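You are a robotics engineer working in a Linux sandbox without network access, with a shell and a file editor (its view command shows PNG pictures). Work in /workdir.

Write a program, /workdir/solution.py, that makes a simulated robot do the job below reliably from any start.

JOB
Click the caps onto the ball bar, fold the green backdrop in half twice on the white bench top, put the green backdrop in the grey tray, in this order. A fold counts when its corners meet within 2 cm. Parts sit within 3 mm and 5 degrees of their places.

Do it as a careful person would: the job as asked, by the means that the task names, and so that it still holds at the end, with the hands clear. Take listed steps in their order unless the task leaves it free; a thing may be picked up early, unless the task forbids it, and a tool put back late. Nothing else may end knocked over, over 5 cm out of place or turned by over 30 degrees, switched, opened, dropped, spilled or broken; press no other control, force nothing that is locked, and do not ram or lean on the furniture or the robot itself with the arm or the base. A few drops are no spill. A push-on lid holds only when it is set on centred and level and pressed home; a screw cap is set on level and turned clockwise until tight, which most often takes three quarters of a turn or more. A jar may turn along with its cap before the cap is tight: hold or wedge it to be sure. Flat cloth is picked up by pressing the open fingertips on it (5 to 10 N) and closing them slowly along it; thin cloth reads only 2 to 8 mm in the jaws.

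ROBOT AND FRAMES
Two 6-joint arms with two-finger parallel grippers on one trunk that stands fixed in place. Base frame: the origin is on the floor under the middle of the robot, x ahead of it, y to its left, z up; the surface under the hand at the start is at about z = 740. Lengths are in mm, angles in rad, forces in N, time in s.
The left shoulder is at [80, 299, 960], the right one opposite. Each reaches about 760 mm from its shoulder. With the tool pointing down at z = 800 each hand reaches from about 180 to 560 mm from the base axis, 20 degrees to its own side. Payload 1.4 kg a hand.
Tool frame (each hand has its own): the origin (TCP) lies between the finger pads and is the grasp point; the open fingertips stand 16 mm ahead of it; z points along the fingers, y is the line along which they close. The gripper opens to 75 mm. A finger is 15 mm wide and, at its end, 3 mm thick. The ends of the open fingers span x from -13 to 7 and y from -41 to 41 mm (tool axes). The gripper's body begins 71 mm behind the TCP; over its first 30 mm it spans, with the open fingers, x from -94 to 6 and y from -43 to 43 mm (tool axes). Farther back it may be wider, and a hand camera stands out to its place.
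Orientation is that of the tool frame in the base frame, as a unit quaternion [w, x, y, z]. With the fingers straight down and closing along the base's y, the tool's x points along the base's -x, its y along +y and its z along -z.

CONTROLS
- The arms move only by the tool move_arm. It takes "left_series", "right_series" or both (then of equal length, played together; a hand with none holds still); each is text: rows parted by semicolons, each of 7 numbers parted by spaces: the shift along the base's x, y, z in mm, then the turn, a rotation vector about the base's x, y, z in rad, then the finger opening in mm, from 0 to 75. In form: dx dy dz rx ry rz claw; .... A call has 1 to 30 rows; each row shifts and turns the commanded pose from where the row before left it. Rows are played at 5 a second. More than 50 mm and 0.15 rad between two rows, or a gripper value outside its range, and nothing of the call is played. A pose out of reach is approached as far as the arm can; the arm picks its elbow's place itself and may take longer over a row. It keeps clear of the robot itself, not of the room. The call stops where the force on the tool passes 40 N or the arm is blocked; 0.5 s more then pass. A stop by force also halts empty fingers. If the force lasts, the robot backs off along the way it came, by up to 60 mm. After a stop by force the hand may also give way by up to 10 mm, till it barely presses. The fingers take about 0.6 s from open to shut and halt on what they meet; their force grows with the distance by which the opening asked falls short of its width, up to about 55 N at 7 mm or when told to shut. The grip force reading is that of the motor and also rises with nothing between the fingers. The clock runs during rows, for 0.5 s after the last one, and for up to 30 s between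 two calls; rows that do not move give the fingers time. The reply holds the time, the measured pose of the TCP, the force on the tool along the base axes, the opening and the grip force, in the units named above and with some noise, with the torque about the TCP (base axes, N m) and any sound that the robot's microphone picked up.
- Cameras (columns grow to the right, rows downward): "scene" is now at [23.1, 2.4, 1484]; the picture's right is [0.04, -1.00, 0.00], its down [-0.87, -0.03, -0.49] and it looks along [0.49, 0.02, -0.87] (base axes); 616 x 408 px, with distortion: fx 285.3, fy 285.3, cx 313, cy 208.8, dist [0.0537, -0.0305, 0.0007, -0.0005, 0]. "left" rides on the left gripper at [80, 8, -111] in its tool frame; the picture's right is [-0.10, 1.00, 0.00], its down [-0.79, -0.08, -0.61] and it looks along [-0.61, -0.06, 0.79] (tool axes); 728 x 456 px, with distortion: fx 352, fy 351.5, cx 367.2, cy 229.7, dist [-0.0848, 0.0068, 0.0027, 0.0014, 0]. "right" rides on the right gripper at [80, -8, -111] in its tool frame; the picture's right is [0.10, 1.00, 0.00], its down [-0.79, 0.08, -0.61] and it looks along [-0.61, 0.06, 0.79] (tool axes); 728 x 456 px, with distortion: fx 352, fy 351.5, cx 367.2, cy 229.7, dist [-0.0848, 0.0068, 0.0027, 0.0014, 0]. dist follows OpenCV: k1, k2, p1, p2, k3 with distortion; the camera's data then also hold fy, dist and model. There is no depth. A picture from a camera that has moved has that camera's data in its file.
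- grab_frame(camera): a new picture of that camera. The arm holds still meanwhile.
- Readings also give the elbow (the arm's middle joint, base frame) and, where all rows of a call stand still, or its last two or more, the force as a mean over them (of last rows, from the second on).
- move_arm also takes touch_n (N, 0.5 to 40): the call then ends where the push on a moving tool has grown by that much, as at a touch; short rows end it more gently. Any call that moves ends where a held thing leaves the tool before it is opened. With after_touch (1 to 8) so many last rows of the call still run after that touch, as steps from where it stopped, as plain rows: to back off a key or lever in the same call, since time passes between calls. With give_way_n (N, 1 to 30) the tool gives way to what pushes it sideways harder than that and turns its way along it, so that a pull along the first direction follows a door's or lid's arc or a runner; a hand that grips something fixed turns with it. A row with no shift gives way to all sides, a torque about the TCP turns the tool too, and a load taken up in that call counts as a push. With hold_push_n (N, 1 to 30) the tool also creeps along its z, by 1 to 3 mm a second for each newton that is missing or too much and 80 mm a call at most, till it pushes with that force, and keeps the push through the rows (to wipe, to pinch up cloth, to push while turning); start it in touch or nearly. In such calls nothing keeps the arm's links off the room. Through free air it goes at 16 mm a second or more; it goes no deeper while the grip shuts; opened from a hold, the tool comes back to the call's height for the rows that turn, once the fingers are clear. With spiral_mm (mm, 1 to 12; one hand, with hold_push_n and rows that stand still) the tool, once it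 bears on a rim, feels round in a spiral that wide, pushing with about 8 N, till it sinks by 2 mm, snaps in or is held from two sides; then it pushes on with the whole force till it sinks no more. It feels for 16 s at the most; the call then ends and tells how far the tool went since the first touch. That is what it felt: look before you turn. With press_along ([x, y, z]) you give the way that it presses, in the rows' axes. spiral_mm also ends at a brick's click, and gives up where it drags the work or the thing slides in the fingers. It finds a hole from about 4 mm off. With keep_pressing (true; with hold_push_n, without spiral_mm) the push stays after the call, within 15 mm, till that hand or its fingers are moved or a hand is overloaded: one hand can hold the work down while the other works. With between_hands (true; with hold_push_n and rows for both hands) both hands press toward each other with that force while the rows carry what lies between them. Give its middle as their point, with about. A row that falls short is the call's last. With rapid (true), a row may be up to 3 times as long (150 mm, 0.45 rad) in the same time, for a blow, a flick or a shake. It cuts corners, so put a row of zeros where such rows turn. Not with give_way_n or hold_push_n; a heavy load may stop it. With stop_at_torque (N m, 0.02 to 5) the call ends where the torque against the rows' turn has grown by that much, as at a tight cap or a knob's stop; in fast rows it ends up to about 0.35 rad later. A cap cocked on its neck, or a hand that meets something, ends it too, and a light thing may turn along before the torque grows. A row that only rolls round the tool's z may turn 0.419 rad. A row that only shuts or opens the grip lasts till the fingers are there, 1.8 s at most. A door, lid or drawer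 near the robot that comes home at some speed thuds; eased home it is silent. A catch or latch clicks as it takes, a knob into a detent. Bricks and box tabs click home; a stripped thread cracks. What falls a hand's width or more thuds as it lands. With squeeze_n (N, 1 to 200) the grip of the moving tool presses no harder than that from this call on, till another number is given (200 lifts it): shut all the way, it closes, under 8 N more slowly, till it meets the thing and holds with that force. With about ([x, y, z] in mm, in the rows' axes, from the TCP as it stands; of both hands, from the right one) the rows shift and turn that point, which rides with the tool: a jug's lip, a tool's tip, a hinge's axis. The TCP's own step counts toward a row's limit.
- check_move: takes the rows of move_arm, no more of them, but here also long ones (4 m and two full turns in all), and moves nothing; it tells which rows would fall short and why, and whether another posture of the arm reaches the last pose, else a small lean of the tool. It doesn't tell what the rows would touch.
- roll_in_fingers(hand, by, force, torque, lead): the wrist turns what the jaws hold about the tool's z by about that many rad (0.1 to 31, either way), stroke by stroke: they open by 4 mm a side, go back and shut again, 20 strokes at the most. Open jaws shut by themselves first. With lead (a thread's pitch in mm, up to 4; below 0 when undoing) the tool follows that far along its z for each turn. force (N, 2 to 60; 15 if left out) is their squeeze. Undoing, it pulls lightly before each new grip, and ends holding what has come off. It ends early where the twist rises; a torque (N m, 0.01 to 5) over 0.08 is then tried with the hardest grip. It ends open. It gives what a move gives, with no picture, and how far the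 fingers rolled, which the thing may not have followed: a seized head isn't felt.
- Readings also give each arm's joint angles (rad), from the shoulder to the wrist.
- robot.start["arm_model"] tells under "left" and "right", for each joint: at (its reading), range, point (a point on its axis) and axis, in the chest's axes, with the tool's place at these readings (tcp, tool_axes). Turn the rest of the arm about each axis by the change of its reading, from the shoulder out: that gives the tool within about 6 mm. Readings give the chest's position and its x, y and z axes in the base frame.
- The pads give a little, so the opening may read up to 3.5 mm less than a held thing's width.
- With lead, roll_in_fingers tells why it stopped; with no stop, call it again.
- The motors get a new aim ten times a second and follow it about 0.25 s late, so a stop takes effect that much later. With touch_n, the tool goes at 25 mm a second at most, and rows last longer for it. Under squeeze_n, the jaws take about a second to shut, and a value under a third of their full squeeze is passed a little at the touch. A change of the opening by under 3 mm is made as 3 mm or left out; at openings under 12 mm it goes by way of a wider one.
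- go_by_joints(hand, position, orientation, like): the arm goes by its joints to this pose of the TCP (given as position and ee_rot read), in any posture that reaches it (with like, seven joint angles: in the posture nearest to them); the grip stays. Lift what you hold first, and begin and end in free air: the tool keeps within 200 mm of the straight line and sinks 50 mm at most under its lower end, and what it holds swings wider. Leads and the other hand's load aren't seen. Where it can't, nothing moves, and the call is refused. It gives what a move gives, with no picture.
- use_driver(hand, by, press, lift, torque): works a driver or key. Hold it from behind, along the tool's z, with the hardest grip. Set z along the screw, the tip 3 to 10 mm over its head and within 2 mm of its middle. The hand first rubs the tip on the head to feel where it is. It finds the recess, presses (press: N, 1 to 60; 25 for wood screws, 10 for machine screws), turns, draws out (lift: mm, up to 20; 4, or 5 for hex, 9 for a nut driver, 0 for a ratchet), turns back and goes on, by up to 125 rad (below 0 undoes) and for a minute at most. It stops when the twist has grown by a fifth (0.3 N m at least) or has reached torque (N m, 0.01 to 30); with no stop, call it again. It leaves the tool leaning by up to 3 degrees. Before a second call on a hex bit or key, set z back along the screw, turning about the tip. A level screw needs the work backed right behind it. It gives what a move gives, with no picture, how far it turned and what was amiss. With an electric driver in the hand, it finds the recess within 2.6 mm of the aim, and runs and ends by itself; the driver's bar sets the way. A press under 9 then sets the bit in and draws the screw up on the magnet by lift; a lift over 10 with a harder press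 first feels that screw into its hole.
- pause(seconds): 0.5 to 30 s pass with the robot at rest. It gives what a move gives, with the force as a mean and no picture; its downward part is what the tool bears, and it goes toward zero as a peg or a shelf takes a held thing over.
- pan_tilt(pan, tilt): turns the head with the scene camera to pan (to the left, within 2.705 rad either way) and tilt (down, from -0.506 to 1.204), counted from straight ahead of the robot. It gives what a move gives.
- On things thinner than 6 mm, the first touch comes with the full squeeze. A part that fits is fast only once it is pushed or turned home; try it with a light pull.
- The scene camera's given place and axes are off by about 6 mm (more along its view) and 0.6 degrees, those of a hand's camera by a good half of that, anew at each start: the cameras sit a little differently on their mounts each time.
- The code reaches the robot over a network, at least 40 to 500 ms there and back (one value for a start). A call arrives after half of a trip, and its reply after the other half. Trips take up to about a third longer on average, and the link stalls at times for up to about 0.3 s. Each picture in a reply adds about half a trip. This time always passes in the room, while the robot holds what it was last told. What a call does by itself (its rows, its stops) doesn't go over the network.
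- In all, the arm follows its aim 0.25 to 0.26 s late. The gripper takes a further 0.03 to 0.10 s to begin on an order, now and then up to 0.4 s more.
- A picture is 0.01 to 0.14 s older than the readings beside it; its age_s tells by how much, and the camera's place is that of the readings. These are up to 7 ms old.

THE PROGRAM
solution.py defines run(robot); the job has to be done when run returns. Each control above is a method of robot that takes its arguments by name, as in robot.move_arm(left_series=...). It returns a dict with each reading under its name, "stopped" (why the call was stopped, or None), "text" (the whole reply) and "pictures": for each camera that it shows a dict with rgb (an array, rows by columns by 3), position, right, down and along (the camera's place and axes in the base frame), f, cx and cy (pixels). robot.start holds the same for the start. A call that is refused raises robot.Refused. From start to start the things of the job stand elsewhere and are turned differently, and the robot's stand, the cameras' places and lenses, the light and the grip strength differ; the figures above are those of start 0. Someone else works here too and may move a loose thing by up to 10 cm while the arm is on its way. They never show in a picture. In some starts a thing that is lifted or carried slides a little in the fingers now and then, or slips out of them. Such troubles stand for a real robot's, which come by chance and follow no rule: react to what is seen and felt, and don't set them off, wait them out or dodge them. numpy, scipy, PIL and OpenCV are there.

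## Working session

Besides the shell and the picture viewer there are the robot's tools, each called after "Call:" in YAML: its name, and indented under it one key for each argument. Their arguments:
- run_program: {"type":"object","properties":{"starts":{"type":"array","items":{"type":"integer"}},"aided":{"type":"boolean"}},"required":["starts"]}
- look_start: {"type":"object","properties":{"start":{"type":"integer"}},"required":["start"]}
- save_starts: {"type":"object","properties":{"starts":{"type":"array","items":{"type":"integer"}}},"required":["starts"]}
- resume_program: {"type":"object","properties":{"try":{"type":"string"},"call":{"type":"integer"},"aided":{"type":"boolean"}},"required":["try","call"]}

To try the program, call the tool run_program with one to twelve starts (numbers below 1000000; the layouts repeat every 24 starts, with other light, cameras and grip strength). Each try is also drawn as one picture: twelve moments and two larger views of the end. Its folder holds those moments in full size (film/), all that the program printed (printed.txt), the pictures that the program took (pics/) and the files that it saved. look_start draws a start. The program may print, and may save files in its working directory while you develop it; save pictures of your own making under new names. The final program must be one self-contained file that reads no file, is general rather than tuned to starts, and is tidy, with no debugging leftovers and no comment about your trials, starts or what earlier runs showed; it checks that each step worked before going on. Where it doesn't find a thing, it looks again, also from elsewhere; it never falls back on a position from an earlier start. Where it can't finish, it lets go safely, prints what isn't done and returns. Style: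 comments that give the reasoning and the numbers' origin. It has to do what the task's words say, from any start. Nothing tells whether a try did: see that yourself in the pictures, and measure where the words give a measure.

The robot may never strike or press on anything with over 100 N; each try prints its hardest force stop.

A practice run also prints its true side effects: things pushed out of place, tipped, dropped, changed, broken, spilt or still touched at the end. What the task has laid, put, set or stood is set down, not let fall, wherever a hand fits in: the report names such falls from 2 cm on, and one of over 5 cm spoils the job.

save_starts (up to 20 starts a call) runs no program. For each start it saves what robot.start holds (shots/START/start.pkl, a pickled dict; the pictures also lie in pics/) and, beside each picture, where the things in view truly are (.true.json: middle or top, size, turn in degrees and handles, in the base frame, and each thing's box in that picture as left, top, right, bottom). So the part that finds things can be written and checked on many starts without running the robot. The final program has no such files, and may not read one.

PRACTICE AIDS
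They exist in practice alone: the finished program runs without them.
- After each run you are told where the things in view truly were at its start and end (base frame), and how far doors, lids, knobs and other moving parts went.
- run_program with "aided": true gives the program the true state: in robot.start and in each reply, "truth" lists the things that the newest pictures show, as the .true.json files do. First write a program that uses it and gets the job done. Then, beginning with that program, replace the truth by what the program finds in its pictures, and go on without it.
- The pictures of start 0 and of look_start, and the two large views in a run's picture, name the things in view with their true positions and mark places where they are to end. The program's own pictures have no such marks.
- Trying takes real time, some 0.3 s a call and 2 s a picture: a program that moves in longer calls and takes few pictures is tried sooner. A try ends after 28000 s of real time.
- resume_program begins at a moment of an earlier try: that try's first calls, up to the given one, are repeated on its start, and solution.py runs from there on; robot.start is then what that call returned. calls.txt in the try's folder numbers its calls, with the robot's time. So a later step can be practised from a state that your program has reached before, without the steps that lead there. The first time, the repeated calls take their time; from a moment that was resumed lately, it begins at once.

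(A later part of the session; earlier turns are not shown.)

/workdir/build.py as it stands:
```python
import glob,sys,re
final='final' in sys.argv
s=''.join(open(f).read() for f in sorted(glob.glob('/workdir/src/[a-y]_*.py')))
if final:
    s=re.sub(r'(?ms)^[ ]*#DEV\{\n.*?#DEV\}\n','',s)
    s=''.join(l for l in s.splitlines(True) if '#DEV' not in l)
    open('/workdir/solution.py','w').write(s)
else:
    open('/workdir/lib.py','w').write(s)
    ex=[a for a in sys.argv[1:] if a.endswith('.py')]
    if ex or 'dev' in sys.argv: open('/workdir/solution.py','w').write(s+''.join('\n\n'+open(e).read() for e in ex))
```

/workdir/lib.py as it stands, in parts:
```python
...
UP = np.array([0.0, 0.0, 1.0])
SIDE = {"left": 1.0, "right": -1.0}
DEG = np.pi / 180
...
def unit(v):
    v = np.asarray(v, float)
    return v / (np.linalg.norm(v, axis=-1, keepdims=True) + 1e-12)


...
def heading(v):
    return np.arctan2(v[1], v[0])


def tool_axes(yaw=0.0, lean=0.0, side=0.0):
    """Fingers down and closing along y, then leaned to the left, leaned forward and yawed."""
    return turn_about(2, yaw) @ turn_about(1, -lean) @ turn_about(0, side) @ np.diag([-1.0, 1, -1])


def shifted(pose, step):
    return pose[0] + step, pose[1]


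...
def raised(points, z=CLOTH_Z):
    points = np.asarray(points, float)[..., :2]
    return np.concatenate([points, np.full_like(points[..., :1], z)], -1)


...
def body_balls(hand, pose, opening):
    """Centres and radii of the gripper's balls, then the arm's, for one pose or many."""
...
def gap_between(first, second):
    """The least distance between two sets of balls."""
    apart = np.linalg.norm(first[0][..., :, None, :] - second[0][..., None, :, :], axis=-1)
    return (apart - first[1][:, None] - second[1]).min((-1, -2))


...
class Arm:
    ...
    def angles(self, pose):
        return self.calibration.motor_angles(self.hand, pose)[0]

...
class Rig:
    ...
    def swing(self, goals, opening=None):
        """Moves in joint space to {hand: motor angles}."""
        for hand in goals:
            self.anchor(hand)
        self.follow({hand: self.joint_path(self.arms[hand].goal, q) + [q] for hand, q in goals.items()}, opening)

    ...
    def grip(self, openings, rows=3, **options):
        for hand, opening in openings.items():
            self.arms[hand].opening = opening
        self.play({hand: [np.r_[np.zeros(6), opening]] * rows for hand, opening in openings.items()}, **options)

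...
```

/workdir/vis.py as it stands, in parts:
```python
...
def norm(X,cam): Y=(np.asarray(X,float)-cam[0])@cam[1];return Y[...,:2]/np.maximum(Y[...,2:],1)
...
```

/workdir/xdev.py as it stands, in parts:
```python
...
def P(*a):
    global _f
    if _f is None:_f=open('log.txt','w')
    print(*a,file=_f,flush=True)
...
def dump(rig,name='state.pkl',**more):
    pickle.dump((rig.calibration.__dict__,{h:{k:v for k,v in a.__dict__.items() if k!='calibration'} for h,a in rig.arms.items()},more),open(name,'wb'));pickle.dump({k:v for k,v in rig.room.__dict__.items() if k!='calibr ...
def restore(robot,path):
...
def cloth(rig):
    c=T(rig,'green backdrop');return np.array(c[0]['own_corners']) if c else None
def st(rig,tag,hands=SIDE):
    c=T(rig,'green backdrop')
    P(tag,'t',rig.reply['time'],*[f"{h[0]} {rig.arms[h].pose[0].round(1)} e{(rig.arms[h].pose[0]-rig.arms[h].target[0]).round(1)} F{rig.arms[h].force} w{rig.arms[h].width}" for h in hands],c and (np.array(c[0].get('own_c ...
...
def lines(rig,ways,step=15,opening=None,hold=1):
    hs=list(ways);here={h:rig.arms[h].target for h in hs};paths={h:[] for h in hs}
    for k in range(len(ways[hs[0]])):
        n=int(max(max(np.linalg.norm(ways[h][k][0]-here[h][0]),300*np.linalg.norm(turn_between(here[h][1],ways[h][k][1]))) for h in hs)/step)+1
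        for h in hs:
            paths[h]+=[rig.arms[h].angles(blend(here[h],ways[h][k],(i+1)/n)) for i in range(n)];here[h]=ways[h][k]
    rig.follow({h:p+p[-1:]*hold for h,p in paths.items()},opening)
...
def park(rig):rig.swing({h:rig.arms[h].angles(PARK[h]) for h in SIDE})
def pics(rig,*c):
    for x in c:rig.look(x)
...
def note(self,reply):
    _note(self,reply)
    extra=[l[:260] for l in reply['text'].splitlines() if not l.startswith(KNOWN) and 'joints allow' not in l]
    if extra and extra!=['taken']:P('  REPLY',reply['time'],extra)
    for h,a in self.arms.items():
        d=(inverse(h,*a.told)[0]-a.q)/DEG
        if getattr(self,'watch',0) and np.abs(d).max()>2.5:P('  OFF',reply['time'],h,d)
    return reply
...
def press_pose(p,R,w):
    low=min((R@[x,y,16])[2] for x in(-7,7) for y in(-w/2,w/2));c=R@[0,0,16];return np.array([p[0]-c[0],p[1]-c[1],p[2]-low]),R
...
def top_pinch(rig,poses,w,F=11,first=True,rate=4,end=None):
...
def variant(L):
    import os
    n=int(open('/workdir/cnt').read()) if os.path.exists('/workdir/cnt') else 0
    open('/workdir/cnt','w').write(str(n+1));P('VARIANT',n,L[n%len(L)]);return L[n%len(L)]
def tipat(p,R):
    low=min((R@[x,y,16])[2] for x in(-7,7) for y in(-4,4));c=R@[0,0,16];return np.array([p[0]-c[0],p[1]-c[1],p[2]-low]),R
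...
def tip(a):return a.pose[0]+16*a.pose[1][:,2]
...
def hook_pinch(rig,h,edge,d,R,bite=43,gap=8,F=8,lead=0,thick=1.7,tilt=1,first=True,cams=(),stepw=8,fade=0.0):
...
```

```bash
cd /workdir; cat x40.py x41.py x44.py x23.py
```

```text
def run(robot):
    off=2
    rig=restore(robot,'/workdir/runs/017_start0/state.pkl');cal=rig.calibration
    C=cloth(rig);w=40;L=308
    u=unit(C[2]+C[3]-C[0]-C[1]);u[2]=0;v=np.cross(UP,u);yaw=heading(u)
    def R(h,lean,yaw=0):return turn_about(1,-lean*DEG)@tool_axes(yaw-SIDE[h]*np.pi/2)
    g={h:raised(C[0 if h=='left' else 1]+(L/2+off)*u-SIDE[h]*v*14) for h in SIDE}
    top_pinch(rig,{h:press_pose(g[h],R(h,0,yaw),w) for h in SIDE},w)
    span=np.linalg.norm(rig.arms['left'].pose[0]-rig.arms['right'].pose[0])-2;y0=40;x0=382
    def at(x,z,lean):return {h:tip_pose(np.array([x,y0+SIDE[h]*span/2,741+z]),R(h,lean)) for h in SIDE}
    def go(*W,step=20):lines(rig,{h:[w[h] for w in W] for h in SIDE},step=step)
    lines(rig,{h:[shifted(rig.arms[h].target,30*UP)] for h in SIDE})
    go(at(x0+L/2,L/2,20),at(x0+L/2+30,L/2+20,22));rig.note(robot.pause(seconds=1));st(rig,'hang')
    C=cloth(rig);P(*[np.linalg.norm(C-tip(rig.arms[h]),axis=1).round() for h in SIDE])
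    go(at(x0+L/2+20,L/2,22),at(x0+L/2-55,L/2-45,22),step=10);st(rig,'ramp')
    go(at(x0+25,28,25))
    go(at(x0,8,35),step=10);st(rig,'down')
    rig.grip({h:30 for h in SIDE},rows=1)
    lines(rig,{h:[shifted(rig.arms[h].target,np.array([-25,0,25.])),shifted(rig.arms[h].target,np.array([-25,0,90.]))] for h in SIDE})
    park(rig);rig.note(robot.pause(seconds=.5));st(rig,'end');dump(rig);pics(rig,'scene')
def run(robot):
    bite,nb,nl,noff=variant([(43,43,42,14)])
    rig=restore(robot,'/workdir/runs/083_start0/state.pkl');cal=rig.calibration
    C=cloth(rig);r=rig.arms['right'];l=rig.arms['left'];v=unit(C[0]+C[3]-C[1]-C[2]);v[2]=0;u=np.cross(v,UP);yaw=heading(u)
    Cc=raised((C[1]+C[2])/2);B=Cc-154*u
    def Rs(k,m=0):return {'right':tool_axes(yaw+15*k*DEG,(8+7*k+5*m)*DEG,25*k*DEG),'left':tool_axes(yaw-15*k*DEG,(nl+5*k+12*m)*DEG)}
    R=Rs(0)
    g=edge_pinches(rig,{'right':(Cc-10*u,v,R['right'])},bite,F=11,pic=False);pics(rig,'right')
    t0={'right':raised(g['right'][0]+16*g['right'][1][:,2])}
    lines(rig,{'right':[tipat(t0['right']+3*UP,Rs(1)['right'])]})
    pose=press_pose(B+noff*u+15*v,R['left'],50)
    rig.swing({'left':l.angles(shifted(pose,np.array([-10,80,70.])))},opening=50);pics(rig,'left')
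    g=edge_pinches(rig,{'left':(B+noff*u,v,R['left'])},nb,F=11,pic=True,first=False)
    P('gap',gap_between(*[body_balls(h,rig.arms[h].pose,4) for h in SIDE]))
    t0['left']=raised(g['left'][0]+16*g['left'][1][:,2]);P(t0,Cc,B)
    def at(dy,z,k,m=0):R=Rs(k,m);return {h:tipat(t0[h]+dy*v+z*UP,R[h]) for h in SIDE}
    def go(*W,step=20):
        lines(rig,{h:[w[h] for w in W] for h in SIDE},step=step);P('gap',gap_between(*[body_balls(h,rig.arms[h].pose,4) for h in SIDE]))
    go(at(0,40,1));st(rig,'lift');pics(rig,'right','left')
    go(at(0,120,1),at(0,240,1,1),step=25);st(rig,'high')
    go(at(0,160,1,.5));st(rig,'turn')
    C=cloth(rig);D=(C[0]+C[3])/2;dy=(D-t0['right'])@v-33;P('dy',dy,'dx',(D-Cc)@u)
    go(at(dy-120,130,1),at(dy-30,40,1),at(dy,12,1),step=12);st(rig,'down');pics(rig,'right','left','scene');dump(rig,t0=t0,v=v,u=u,dy=dy,R=Rs(1))
def run(robot):
    bite,nb,nl,noff=variant([(43,43,42,24)])
    rig=restore(robot,'/workdir/runs/083_start0/state.pkl');cal=rig.calibration
    C=cloth(rig);r=rig.arms['right'];l=rig.arms['left'];v=unit(C[0]+C[3]-C[1]-C[2]);v[2]=0;u=np.cross(v,UP);yaw=heading(u)
    Cc=raised((C[1]+C[2])/2);B=Cc-155*u
    def Rs(m=0):return {'right':tool_axes(yaw+30*DEG,(15+5*m)*DEG,25*DEG),'left':tool_axes(yaw-10*DEG*(m>0),(nl+12*m)*DEG)}
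    g=hook_pinch(rig,'right',Cc-7*u,v,tool_axes(yaw,8*DEG),bite,F=8,lead=1);pics(rig,'right')
    t0={'right':raised(g[0]+16*g[1][:,2])+5*u}
    lines(rig,{'right':[shifted(g,4*UP),tipat(t0['right']+5*UP,Rs()['right'])]});st(rig,'aside')
    pose=press_pose(B+noff*u+15*v,Rs()['left'],50)
    rig.swing({'left':l.angles(shifted(pose,np.array([-20,70,70.])))},opening=51);pics(rig,'left')
    lines(rig,{'left':[shifted(pose,np.array([-10,0,25.]))]});pics(rig,'left')
    g=hook_pinch(rig,'left',B+noff*u,v,Rs()['left'],nb,F=8,lead=1,first=False,cams=('left',))
    P('gap',gap_between(*[body_balls(h,rig.arms[h].pose,4) for h in SIDE]))
    t0['left']=raised(g[0]+16*g[1][:,2]);P(t0,Cc,B)
    def at(dy,z,m=0):R=Rs(m);return {h:tipat(t0[h]+dy*v+z*UP,R[h]) for h in SIDE}
    def go(*W,step=20):
        lines(rig,{h:[w[h] for w in W] for h in SIDE},step=step);P('gap',gap_between(*[body_balls(h,rig.arms[h].pose,4) for h in SIDE]))
    go(at(0,40,.1));st(rig,'lift');pics(rig,'right','left')
    go(at(0,120,.5),at(0,240,1),step=25);st(rig,'high')
    go(at(0,160,.5));st(rig,'turn')
    C=cloth(rig);D=(C[0]+C[3])/2;dy=(D-t0['right'])@v-43;P('dy',dy,'dx',(D-Cc)@u)
    go(at(dy-120,130,.3),at(dy-30,40,.1),at(dy,12,.1),step=12);st(rig,'down');pics(rig,'right','left');dump(rig,t0=t0,v=v,u=u,dy=dy,R=Rs(.1))
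def run(robot):
    zr,side=variant([(45,0),(80,20)])
    rig=restore(robot,'/workdir/runs/042_start0/state.pkl');cal=rig.calibration
    r=rig.arms['right'];w=55;yr=-38
    pose=press_pose(np.array([425,yr,741.]),RR(8,0),w)
    rig.swing({'right':r.angles(shifted(pose,70*UP))},opening=w);pics(rig,'right')
    top_pinch(rig,{'right':pose},w,12,first=False);pics(rig,'right')
    def go(*W,step=15):lines(rig,{'right':[tipat(np.array([x,y,741+z]),RR(8,s)) for x,y,z,s in W]},step=step)
    go((425,yr-20,12,side),(422,-120,zr,side));st(rig,'a',['right']);pics(rig,'right','scene')
    go((418,-230,zr,side));st(rig,'b',['right']);pics(rig,'right','scene')
    go((414,-320,zr,side));st(rig,'c',['right']);pics(rig,'scene')
    go((412,-390,20,side),(412,-425,8,side));st(rig,'d',['right'])
    rig.grip({'right':30},rows=1)
    lines(rig,{'right':[shifted(r.target,np.array([0,-10,10.])),shifted(r.target,np.array([0,-10,100.]))]});st(rig,'up',[]);pics(rig,'right')
    park(rig);pics(rig,'scene')
```

View /workdir/start0/pics/000_scene.png

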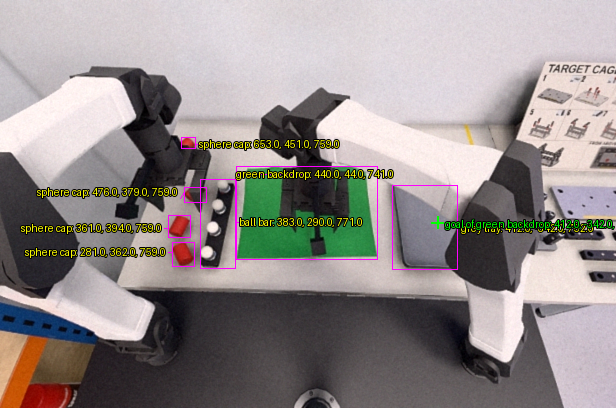

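```bash
cd /workdir && cat x22.py x26.py x27.py; cat pk.sh cl.sh; cat src/a_base.py | sed -n 1,151p
```

```text
def run(robot):
    off=variant([4,2,6])
    rig=restore(robot,'/workdir/runs/017_start0/state.pkl');cal=rig.calibration
    C=cloth(rig);w=40;L=308
    u=unit(C[2]+C[3]-C[0]-C[1]);u[2]=0;v=np.cross(UP,u);yaw=heading(u)
    def R(h,lean,yaw=0):return turn_about(1,-lean*DEG)@tool_axes(yaw-SIDE[h]*np.pi/2)
    g={h:raised(C[0 if h=='left' else 1]+(L/2+off)*u-SIDE[h]*v*14) for h in SIDE}
    top_pinch(rig,{h:press_pose(g[h],R(h,0,yaw),w) for h in SIDE},w)
    span=np.linalg.norm(rig.arms['left'].pose[0]-rig.arms['right'].pose[0])-2;y0=62;x0=352
    def at(x,z,lean):return {h:tip_pose(np.array([x,y0+SIDE[h]*span/2,741+z]),R(h,lean)) for h in SIDE}
    def go(*W,step=20):lines(rig,{h:[w[h] for w in W] for h in SIDE},step=step)
    lines(rig,{h:[shifted(rig.arms[h].target,30*UP)] for h in SIDE})
    go(at(x0+L/2,L/2,20),at(x0+L/2+30,L/2+20,22));rig.note(robot.pause(seconds=1));st(rig,'hang')
    C=cloth(rig);P(*[np.linalg.norm(C-tip(rig.arms[h]),axis=1).round() for h in SIDE])
    go(at(x0+L/2+20,L/2,22),at(x0+L/2-55,L/2-45,22),step=10);st(rig,'ramp')
    go(at(x0+25,28,25))
    go(at(x0,8,35),step=10);st(rig,'down')
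    rig.grip({h:30 for h in SIDE},rows=1)
    lines(rig,{h:[shifted(rig.arms[h].target,np.array([-25,0,25.])),shifted(rig.arms[h].target,np.array([-25,0,90.]))] for h in SIDE})
    park(rig);rig.note(robot.pause(seconds=.5));st(rig,'end');dump(rig);pics(rig,'scene')
V=[(150,0),(162,0),(140,0)]
def run(robot):
    h0,off=variant(V);w,F,m=60,17,14;nl=45
    rig=restore(robot,'/workdir/runs/048_start0/state.pkl');cal=rig.calibration
    C=cloth(rig);r=rig.arms['right'];l=rig.arms['left'];v=unit(C[0]+C[3]-C[1]-C[2]);v[2]=0;u=np.cross(v,UP);yaw=heading(u)
    gf=raised(C.mean(0)-(m-3)*u+off*v,742);gn=raised(C.mean(0)-134*u+off*v,742)
    poses={'left':press_pose(gf,RR(5,0,yaw),w),'right':press_pose(gn,RR(nl,0,yaw),w)}
    rig.swing({h:rig.arms[h].angles(shifted(p,np.array([0,100*SIDE[h],50]))) for h,p in poses.items()},opening=w)
    lines(rig,{h:[shifted(p,np.array([0,0,40]))] for h,p in poses.items()},step=25)
    top_pinch(rig,poses,w,F,first=False);dump(rig,'held.pkl')
    gf=tip(l);gn=tip(r);L=193-w/2+4
    def at(y,z,ls,rs,ll=5,rl=nl):return {'left':tipat(np.array([gf[0],y,741+z]),RR(ll,ls)),'right':tipat(np.array([gn[0]+1,y,741+z]),RR(rl,rs))}
    def go(*W,step=15):lines(rig,{h:[w[h] for w in W] for h in SIDE},step=step)
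    def ln(t):rig.note(robot.pause(seconds=.5));C=cloth(rig);P(t,'L',C[0]-C[3],'R',C[1]-C[2],'RL',C[2]-C[3],np.linalg.norm(C-tip(l),axis=1).round(),np.linalg.norm(C-tip(r),axis=1).round(),(C[2:]-tip(l)).round().tolist(),(tip(l)-tip(r)).round())
    y=gf[1];yh=180;ln('shut')
    go(at(y,30,0,0),at(yh,h0,-10,15),step=12);ln('top')
    go(at(yh-50,h0,-14,15),step=10);ln('peel')
    go(at(yh-90,h0-10,-18,15),step=10);ln('peel')
    go(at(yh-90-h0+50,28,-22,20),at(yh-90-h0+28,8,-22,20));ln('down')
    rig.grip({h:25 for h in SIDE},rows=1)
    lines(rig,{h:[shifted(rig.arms[h].target,np.array([0,-25,10.])),shifted(rig.arms[h].target,np.array([0,-25,60.]))] for h in SIDE});ln('up');pics(rig,'left')
    C=cloth(rig)[:,:2];P('WORST',np.linalg.norm(C-C[:,None],axis=2).max().round())
V=[dict(of=-6,on=-6),dict(of=6,on=6),dict(of=0,on=0,m=30),dict(of=0,on=0,yw=15)]
def run(robot):
    o=dict(w=60,F=17,m=10,nl=45,of=0,on=0,yw=0,h=185);o.update(variant(V));globals().update(o)
    rig=restore(robot,'/workdir/runs/048_start0/state.pkl');cal=rig.calibration
    C=cloth(rig);r=rig.arms['right'];l=rig.arms['left'];v=unit(C[0]+C[3]-C[1]-C[2]);v[2]=0;u=np.cross(v,UP);yaw=heading(u)
    gf=raised(C.mean(0)-(m-3)*u+of*v,742);gn=raised(C.mean(0)-134*u+on*v,742);c0=C.mean(0)
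    poses={'left':press_pose(gf,RR(5,0,yaw+yw*DEG),w),'right':press_pose(gn,RR(nl,0,yaw),w)}
    rig.swing({h:rig.arms[h].angles(shifted(p,np.array([0,100*SIDE[h],50]))) for h,p in poses.items()},opening=w)
    lines(rig,{h:[shifted(p,np.array([0,0,40]))] for h,p in poses.items()},step=25)
    top_pinch(rig,poses,w,F,first=False);dump(rig,'held.pkl')
    gf=tip(l);gn=tip(r);P('at',(gf-c0)@u,(gf-c0)@v,(gn-c0)@u,(gn-c0)@v,'moved',(cloth(rig)-C)@v)
    def at(y,z,ls,rs,ll=5,rl=nl):return {'left':tipat(np.array([gf[0]+2,y,741+z]),turn_about(0,ls*DEG)@RR(ll,0,yw*DEG)),'right':tipat(np.array([gn[0]-1,y,741+z]),RR(rl,rs))}
    def go(*W,step=15):lines(rig,{h:[w[h] for w in W] for h in SIDE},step=step)
    def ln(t):rig.note(robot.pause(seconds=.5));C=cloth(rig);P(t,'L',C[0]-C[3],'R',C[1]-C[2],'RL',C[2]-C[3],np.linalg.norm(C-tip(l),axis=1).round(),np.linalg.norm(C-tip(r),axis=1).round(),(tip(l)-tip(r)).round())
    y=gf[1];yh=190
    go(at(y,30,0,0),at(yh,h,-15,15),step=14);ln('top')
    go(at(yh-10,h-15,-15,15),at(yh-100,h-45,-18,15),step=10)
    go(at(yh-100-h+75,28,-22,20),at(yh-100-h+53,8,-22,20))
    rig.grip({h:25 for h in SIDE},rows=1)
    lines(rig,{h:[shifted(rig.arms[h].target,np.array([0,-25,10.])),shifted(rig.arms[h].target,np.array([0,-25,60.]))] for h in SIDE});ln('up');pics(rig,'left')
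    C=cloth(rig)[:,:2];P('WORST',np.linalg.norm(C-C[:,None],axis=2).max().round())
#!/bin/bash
# pk.sh K cols scale [pattern]: compact log + montage of the last K pictures of the newest run
d=$(ls -d runs/* | tail -1); W=${W:-230} ./cl.sh ${d#runs/}
python3 mont.py v/a.png ${2:-4} ${3:-0.5} $(ls $d/pics/*.png | grep -E "${4:-.}" | sort -t/ -k4 -n | tail -$1)
#!/bin/bash
# cl.sh run [regex]: compact log
grep -E "${2:-.}" runs/$1/log.txt | grep -vE "  (half|over t|at t|laid t|inspect|above|grip)|'taken'" | sed -E 's/np.float(64|32)//g; s/array//g; s/ +/ /g;s/([0-9]\.[0-9])[0-9]{3,}/\1/g; s/([0-9])\.0?([], ])/\1\2/g' | cut -c1-${W:-200}
import cv2
import numpy as np
from scipy.spatial.transform import Rotation

# --------------------------------------------------------------------------------------
# Geometry. Lengths are in mm, angles in rad, and a pose is a pair (position, 3x3 axes).
# --------------------------------------------------------------------------------------

BENCH_Z = 740.0
UP = np.array([0.0, 0.0, 1.0])
SIDE = {"left": 1.0, "right": -1.0}
DEG = np.pi / 180


class Failure(Exception):
    """A step of the job cannot be finished."""


def unit(v):
    v = np.asarray(v, float)
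    return v / (np.linalg.norm(v, axis=-1, keepdims=True) + 1e-12)


def turn(rotvec):
    return Rotation.from_rotvec(rotvec).as_matrix()


def turn_between(start, end):
    """The rotation vector, in base axes, that takes the axes `start` to `end`."""
    return Rotation.from_matrix(end @ start.T).as_rotvec()


def turn_about(axis, angle):
    c, s = np.cos(angle), np.sin(angle)
    i, j = (axis + 1) % 3, (axis + 2) % 3
    m = np.eye(3)
    m[i, i], m[i, j], m[j, i], m[j, j] = c, -s, s, c
    return m


def level(angle):
    """The horizontal unit vector with this heading."""
    return np.array([np.cos(angle), np.sin(angle), 0.0])


def heading(v):
    return np.arctan2(v[1], v[0])


def tool_axes(yaw=0.0, lean=0.0, side=0.0):
    """Fingers down and closing along y, then leaned to the left, leaned forward and yawed."""
    return turn_about(2, yaw) @ turn_about(1, -lean) @ turn_about(0, side) @ np.diag([-1.0, 1, -1])


def shifted(pose, step):
    return pose[0] + step, pose[1]


def blend(a, b, t):
    return a[0] + t * (b[0] - a[0]), turn(t * turn_between(a[1], b[1])) @ a[1]


def from_frame(frame, local):
    """Points given along, across and by height in a frame (x, y, heading) on the floor."""
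    return np.asarray(local, float) @ turn_about(2, frame[2]).T + [frame[0], frame[1], 0]


def in_frame(frame, points):
    return (points - np.array([frame[0], frame[1], 0])) @ turn_about(2, frame[2])


def cylinder(centre, axis, radius, length, count=40):
    """Points on the two end circles of a cylinder."""
    u = unit(np.cross(axis, [0.31, 0.52, 0.8]))
    a = np.linspace(0, 2 * np.pi, count, endpoint=False)[:, None]
    ring = centre + radius * (np.cos(a) * u + np.sin(a) * np.cross(axis, u))
    return np.vstack([ring + axis * length / 2, ring - axis * length / 2])


def grid(*values):
    """All combinations of the values, one to a row."""
    return np.stack(np.meshgrid(*values, indexing="ij"), -1).reshape(-1, len(values)).astype(float)


def slopes(function, x, step):
    """A function's value at x and its Jacobian by forward differences."""
    value = function(x)
    return value, np.array([(function(x + d) - value) / h for d, h in zip(np.diag(step), step)]).T


# --------------------------------------------------------------------------------------
# Kinematics. The link lengths and joint ranges are those of robot.start["arm_model"];
# its third, fixed joint is left out. The ranges of the elbow and the fifth joint are cut
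# short, where the arm folds onto itself or the wrist's axes line up.
# --------------------------------------------------------------------------------------

UPPER_ARM = 264.0
FOREARM = np.array([245.0, 0.0, 60.0])
WRIST_LINK = 74.0
HAND_LINK = np.array([44.0, 0.0, 166.3])  # wrist centre to TCP, in tool axes
FLANGE_TO_TOOL = np.array([[0, 0, 1.0], [0, 1, 0], [-1, 0, 0]])
JOINT_LOW = np.array([-2.583, -1.536, 0.035, -1.536, 0.22, -2.059])
JOINT_HIGH = np.array([3.019, 2.059, 2.75, 1.536, 2.92, 2.059])
JOINT_MIDDLE = np.array([0.0, 0.4, 1.5, 1.1, 1.57, 0.0])


def arm_root(hand):
    return np.array([60.0, 300.0 * SIDE[hand], 960.0])


def arm_chain(hand, q):
    """A point on each joint's axis, the axes, and the tool's pose."""
    s = SIDE[hand]
    r = turn_about(2, -s * q[0])
    across = r[:, 1]
    shoulder = arm_root(hand) + 20 * r[:, 0]
    r = r @ turn_about(1, q[1])
    elbow = shoulder + UPPER_ARM * r[:, 2]
    r = r @ turn_about(1, q[2] - np.pi / 2)
    pitch = elbow + r @ FOREARM
    r = r @ turn_about(1, q[3])
    wrist = pitch + WRIST_LINK * r[:, 0]
    tool = r @ turn_about(2, s * (q[4] - np.pi / 2)) @ turn_about(0, -s * q[5]) @ FLANGE_TO_TOOL
    points = np.array([arm_root(hand), shoulder, elbow, pitch, wrist, wrist])
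    axes = np.array([-s * UP, across, across, across, s * r[:, 2], -s * tool[:, 2]])
    return points, axes, (wrist + tool @ HAND_LINK, tool)


def forward(hand, q):
    return arm_chain(hand, q)[2]


def inverse(hand, position, axes):
    """Elbow-up joint angles for one pose or many, and the reach left over (mm)."""
    s = SIDE[hand]
    w = position - axes @ HAND_LINK - arm_root(hand)
    azimuth = np.arctan2(w[..., 1], w[..., 0])
    c, n = np.cos(azimuth)[..., None], np.sin(azimuth)[..., None]
    outward = c * axes[..., 0, :] + n * axes[..., 1, :]
    sideways = c * axes[..., 1, :] - n * axes[..., 0, :]
    yaw = np.arcsin(np.clip(sideways[..., 2], -1, 1))
    roll = np.arctan2(sideways[..., 0], sideways[..., 1])
    pitch = np.pi / 2 + np.arctan2(-outward[..., 2], -axes[..., 2, 2])
    u = np.hypot(w[..., 0], w[..., 1]) - 20 - WRIST_LINK * np.cos(pitch)
    v = w[..., 2] + WRIST_LINK * np.sin(pitch)
    a, b = UPPER_ARM, np.linalg.norm(FOREARM)
    bend = np.arccos(np.clip((u * u + v * v - a * a - b * b) / (2 * a * b), -1, 1))
    shoulder = np.arctan2(u, v) - np.arctan2(b * np.sin(bend), a + b * np.cos(bend))
    elbow = bend + np.arctan2(FOREARM[2], FOREARM[0])
    q = [-s * azimuth, shoulder, elbow, pitch - shoulder - elbow + np.pi / 2, np.pi / 2 + s * yaw, -s * roll]
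    return np.stack(q, -1), a + b - np.hypot(u, v)
```

```bash
cd /workdir && cat src/b_zroom.py; cat t32.py | head -60
```

```text
# --------------------------------------------------------------------------------------
# Clearances
# --------------------------------------------------------------------------------------

ARM_BALLS = 15  # how many of body_balls belong to the arm's links


def hand_balls(hand, opening):
    """Rows (x, y, z, radius), in tool axes, of points and balls that outline a gripper."""
    balls = [[x, s * (opening / 2 + depth), z, 0] for s in (1, -1) for z, back, thickness in FINGER_SECTIONS
             for x in np.linspace(7, back, int((7 - back) / 16) + 2) for depth in ({thickness, 1} if z < 0 else {thickness})]
    balls += [[x, y, z, 0] for x in (6, -27, -60, -94) for y in (-45, -22, 0, 22, 45) for z in (-64, -100)]
    s = SIDE[hand]
    balls += [[87, 9 * s, -120, 18], [55, 5 * s, -121, 7], [25, 3 * s, -121, 7]]  # the camera on its stalk
    return np.array(balls + [[-44, 0, -125, 32], [-44, 0, -166, 38]], float)


def body_balls(hand, pose, opening):
    """Centres and radii of the gripper's balls, then the arm's, for one pose or many."""
    position, axes = pose
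    local = hand_balls(hand, opening)
    q = inverse(hand, position, axes)[0][..., None, :]
    # In the arm's upright plane, a point is the complex number (outward + i * upward).
    upper = 1j * np.exp(-1j * q[..., 1])
    fore = upper * np.exp(-1j * q[..., 2])
    elbow = 20 + UPPER_ARM * upper
    plane = np.concatenate([20 + UPPER_ARM * upper * np.linspace(0.2, 0.8, 5), elbow + fore * [25j, 40 + 45j],
                            elbow + fore * (np.linspace(40, FOREARM[0], 7) + 1j * FOREARM[2]),
                            elbow + fore * (FOREARM[0] + 1j * FOREARM[2] + 40 * np.exp(-1j * q[..., 3]))], -1)
    azimuth = -SIDE[hand] * q[..., 0]
    links = arm_root(hand) + np.stack([plane.real * np.cos(azimuth), plane.real * np.sin(azimuth), plane.imag], -1)
    centres = position[..., None, :] + local[:, :3] @ np.swapaxes(axes, -1, -2)
    return np.concatenate([centres, links], -2), np.r_[local[:, 3], [45] * 5, 68, 68, [42] * 7, 38]


def gap_between(first, second):
    """The least distance between two sets of balls."""
    apart = np.linalg.norm(first[0][..., :, None, :] - second[0][..., None, :, :], axis=-1)
    return (apart - first[1][:, None] - second[1]).min((-1, -2))


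def box_distance(points, low, high):
    out = np.maximum(np.asarray(low) - points, points - np.asarray(high))
    return np.minimum(out.max(-1), 0) + np.linalg.norm(np.maximum(out, 0), axis=-1)


def cylinder_distance(points, centre, axis, radius, length):
    along = (points - centre) @ axis
    across = np.sqrt(np.maximum(((points - centre) ** 2).sum(-1) - along ** 2, 0)) - radius
    along = np.abs(along) - length / 2
    return np.minimum(np.maximum(across, along), 0) + np.hypot(np.maximum(across, 0), np.maximum(along, 0))


# The room as measured in pictures, in the bar's frame (along it, across it, height).
BENCH_LOW, BENCH_HIGH = np.array([-180.0, -780]), np.array([410.0, 225])  # the part used for the job
RACK_CORNER = (-280.0, 190.0)
TRAY_HALF, TRAY_RIM = np.array([145.0, 125.0]), BENCH_Z + 25
# The robot's own platform, widened by the 10 mm that its motion planner keeps off it.
PLATFORM_LOW, PLATFORM_HIGH = (-500, -455, 784), (175, 455, 903)


class Room:
    """What the arms have to keep clear of."""

    def __init__(self, calibration):
        self.calibration = calibration
        self.frame = None  # the bar's pose as first found; the furniture is placed by it
        self.caps = []  # the loose ones, as (centre, axis toward the open end)
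        self.capped = set()
        self.tray = None  # (x, y, heading)

    def inside_bench(self, points):
        """How far points are inside the bench top's outline."""
        local = in_frame(self.frame, points)[..., :2]
        return np.minimum(local - BENCH_LOW, BENCH_HIGH - local).min(-1)

    def seat(self, ball):
        return from_frame(self.calibration.bar, [BALL_SPOTS[ball], 0, SEATED_Z])

    def distance(self, points, cap=None, ball=None):
        """From each point to the nearest thing on or behind the bench, but for one cap or ball."""
        local, slab = in_frame(self.frame, points), np.array([BAR_LENGTH / 2, BAR_WIDTH / 2, BAR_TOP])
        found = [BENCH_HIGH[0] - local[..., 0],  # the wall behind the bench
                 box_distance(in_frame(self.calibration.bar, points), -slab, slab)]
        found += [cylinder_distance(points, self.seat(k), UP, CAP_RADIUS, CAP_LENGTH) if k in self.capped else
                  cylinder_distance(points, self.seat(k) - 5 * UP, UP, COLLAR_RADIUS, CAP_LENGTH)
                  for k in range(4) if k != ball]
        found += [cylinder_distance(points, *other, CAP_RADIUS, CAP_LENGTH) for other in self.caps if other is not cap]
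        return np.min(found, 0)

    def clearance(self, hand, pose, opening, **spared):
        """How far the arm is from touching anything. The fingertips may go down to the bench.

        The farther a part is behind the fingertips, the less surely it is placed, so it is
        counted up to 6 mm larger.
        """
        centres, radii = body_balls(hand, pose, opening)
        radii = radii + 6 * np.clip(np.r_[(-hand_balls(hand, opening)[:, 2] - 10) / 60, np.ones(ARM_BALLS)], 0, 1)
        tips = np.r_[hand_balls(hand, opening)[:, 2] > 0, np.zeros(ARM_BALLS, bool)]
        height = centres[..., 2] - BENCH_Z
        gap = np.minimum(self.distance(centres, **spared), np.where(tips & (height > 1.5), height + 10, height)) - radii
        gripper = centres[..., :-ARM_BALLS, :]
        own = np.minimum(box_distance(gripper, PLATFORM_LOW, PLATFORM_HIGH),
                         cylinder_distance(gripper, arm_root(hand), UP, 66, 220)) - radii[:-ARM_BALLS]
        # The elbow may have to pass the rack closely. Its outline includes a margin, so a mm counts as four.
        rack = box_distance(in_frame(self.frame, centres), (-2000, RACK_CORNER[1], 0), (RACK_CORNER[0], 2000, 2000)) - radii
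        return np.minimum(np.minimum(gap, 4 * rack).min(-1), own.min(-1))

    def ease(self, hand, pose, opening, **spared):
        """For many poses, the least of: clearance, reach left over, and joint travel left (100 to a rad)."""
        q, spare = self.calibration.motor_angles(hand, pose)
        rating = np.minimum(spare, 100 * np.minimum(q - JOINT_LOW, JOINT_HIGH - q).min(-1))
        some = rating > 0
        rating[some] = np.minimum(rating[some], self.clearance(hand, (pose[0][some], pose[1][some]), opening, **spared))
        return rating
from lib import *
exec(open('xdev.py').read())
N=((15,15,25),(30,15,25),(30,10,25),(30,5,30),(45,15,20),(45,10,10),(45,15,0),(20,5,35),(0,0,40),(30,0,35),(30,15,35))
print(N)
L=[tipat(np.array([513,-112,745.]),tool_axes(*np.array(n)*DEG)) for n in N]
for ll in(35,40,45):
    r=press_pose(np.array([395,-136,741.]),tool_axes(0,ll*DEG),51)
    print(ll,[round(min(gap_between(body_balls('right',l,4),body_balls('left',shifted(r,np.array([0,dy,dz])),w)) for dy,dz,w in((0,0,51),(23,0,4),(0,20,51)))) for l in L])
print('low',[round((body_balls('right',l,4)[0][:,2]-body_balls('right',l,4)[1])[hand_balls('left',4).shape[0]-40:].min()-740) for l in L])
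for y in(-190,-112,0,70):print(y,[(round(inverse('right',l[0]+[0,y+112,0],l[1])[1]),round(100*min((inverse('right',l[0]+[0,y+112,0],l[1])[0]-JOINT_LOW).min(),(JOINT_HIGH-inverse('right',l[0]+[0,y+112,0],l[1])[0]).min()))) for l in L])
```

```bash
cd /workdir && cat > x45.py <<'E'
def run(robot):
    bite=variant([43]);w=60;F=14;h=195
    rig=restore(robot,'/workdir/runs/083_start0/state.pkl');cal=rig.calibration
    C=cloth(rig);r=rig.arms['right'];l=rig.arms['left'];v=unit(C[0]+C[3]-C[1]-C[2]);v[2]=0;u=np.cross(v,UP);yaw=heading(u)
    N=raised(C.mean(0));M=raised(N-136*u,742)
    Rn=tool_axes(yaw-90*DEG,0);Rm=tool_axes(yaw,42*DEG)
    pm=press_pose(M,Rm,w)
    pn=press_pose(N-18*u,Rn,51)
    P('gap',gap_between(body_balls('left',pn,51),body_balls('right',pm,w)),gap_between(body_balls('left',shifted(pn,-23*u),4),body_balls('right',pm,w)))
    g=hook_pinch(rig,'left',N,-u,Rn,bite,F=9,lead=1,cams=('left',));st(rig,'N')
    tn=raised(g[0]+16*g[1][:,2]);Rn2=tool_axes(yaw-90*DEG,15*DEG,-15*DEG)
    lines(rig,{'left':[shifted(g,3*UP),tipat(tn+4*UP,Rn2)]})
    P('gap',gap_between(body_balls('left',l.pose,4),body_balls('right',pm,w)))
    rig.swing({'right':r.angles(shifted(pm,np.array([0,-100,50])))},opening=w);pics(rig,'right')
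    lines(rig,{'right':[shifted(pm,40*UP)]},step=25)
    top_pinch(rig,{'right':pm},w,F,first=False);pics(rig,'right','left');dump(rig,'held.pkl')
    gf=tip(l);gn=tip(r)
    def at(y,z,k):return {'left':tipat(np.array([gf[0],y,741+z+(w/2-8)*k]),Rn2),'right':tipat(np.array([gn[0],y,741+z]),tool_axes(yaw,42*DEG,15*DEG))}
    def go(*W,step=15):lines(rig,{h:[w[h] for w in W] for h in SIDE},step=step)
    def ln(t):rig.note(robot.pause(seconds=.5));C=cloth(rig);P(t,'L',C[0]-C[3],'R',C[1]-C[2],'RL',C[2]-C[3],C.round().tolist(),(tip(l)-tip(r)).round())
    y=gf[1];yh=170;h=185
    go(at(y,30,1),at(yh,h,1),step=14);ln('top');pics(rig,'right','left','scene')
    go(at(yh-10,h-15,1),at(yh-100,h-45,1),step=10)
    go(at(yh-100-h+75,28,1),at(yh-100-h+53,8,0));ln('down')
    rig.grip({h:25 for h in SIDE},rows=1)
    lines(rig,{h:[shifted(rig.arms[h].target,np.array([0,-25,10.])),shifted(rig.arms[h].target,np.array([0,-25,60.]))] for h in SIDE});ln('up');park(rig);pics(rig,'scene')
    C=cloth(rig)[:,:2];P('WORST',np.linalg.norm(C-C[:,None],axis=2).max().round())
E
rm -f cnt; python3 build.py xdev.py x45.py
```

```text
(no output)
```

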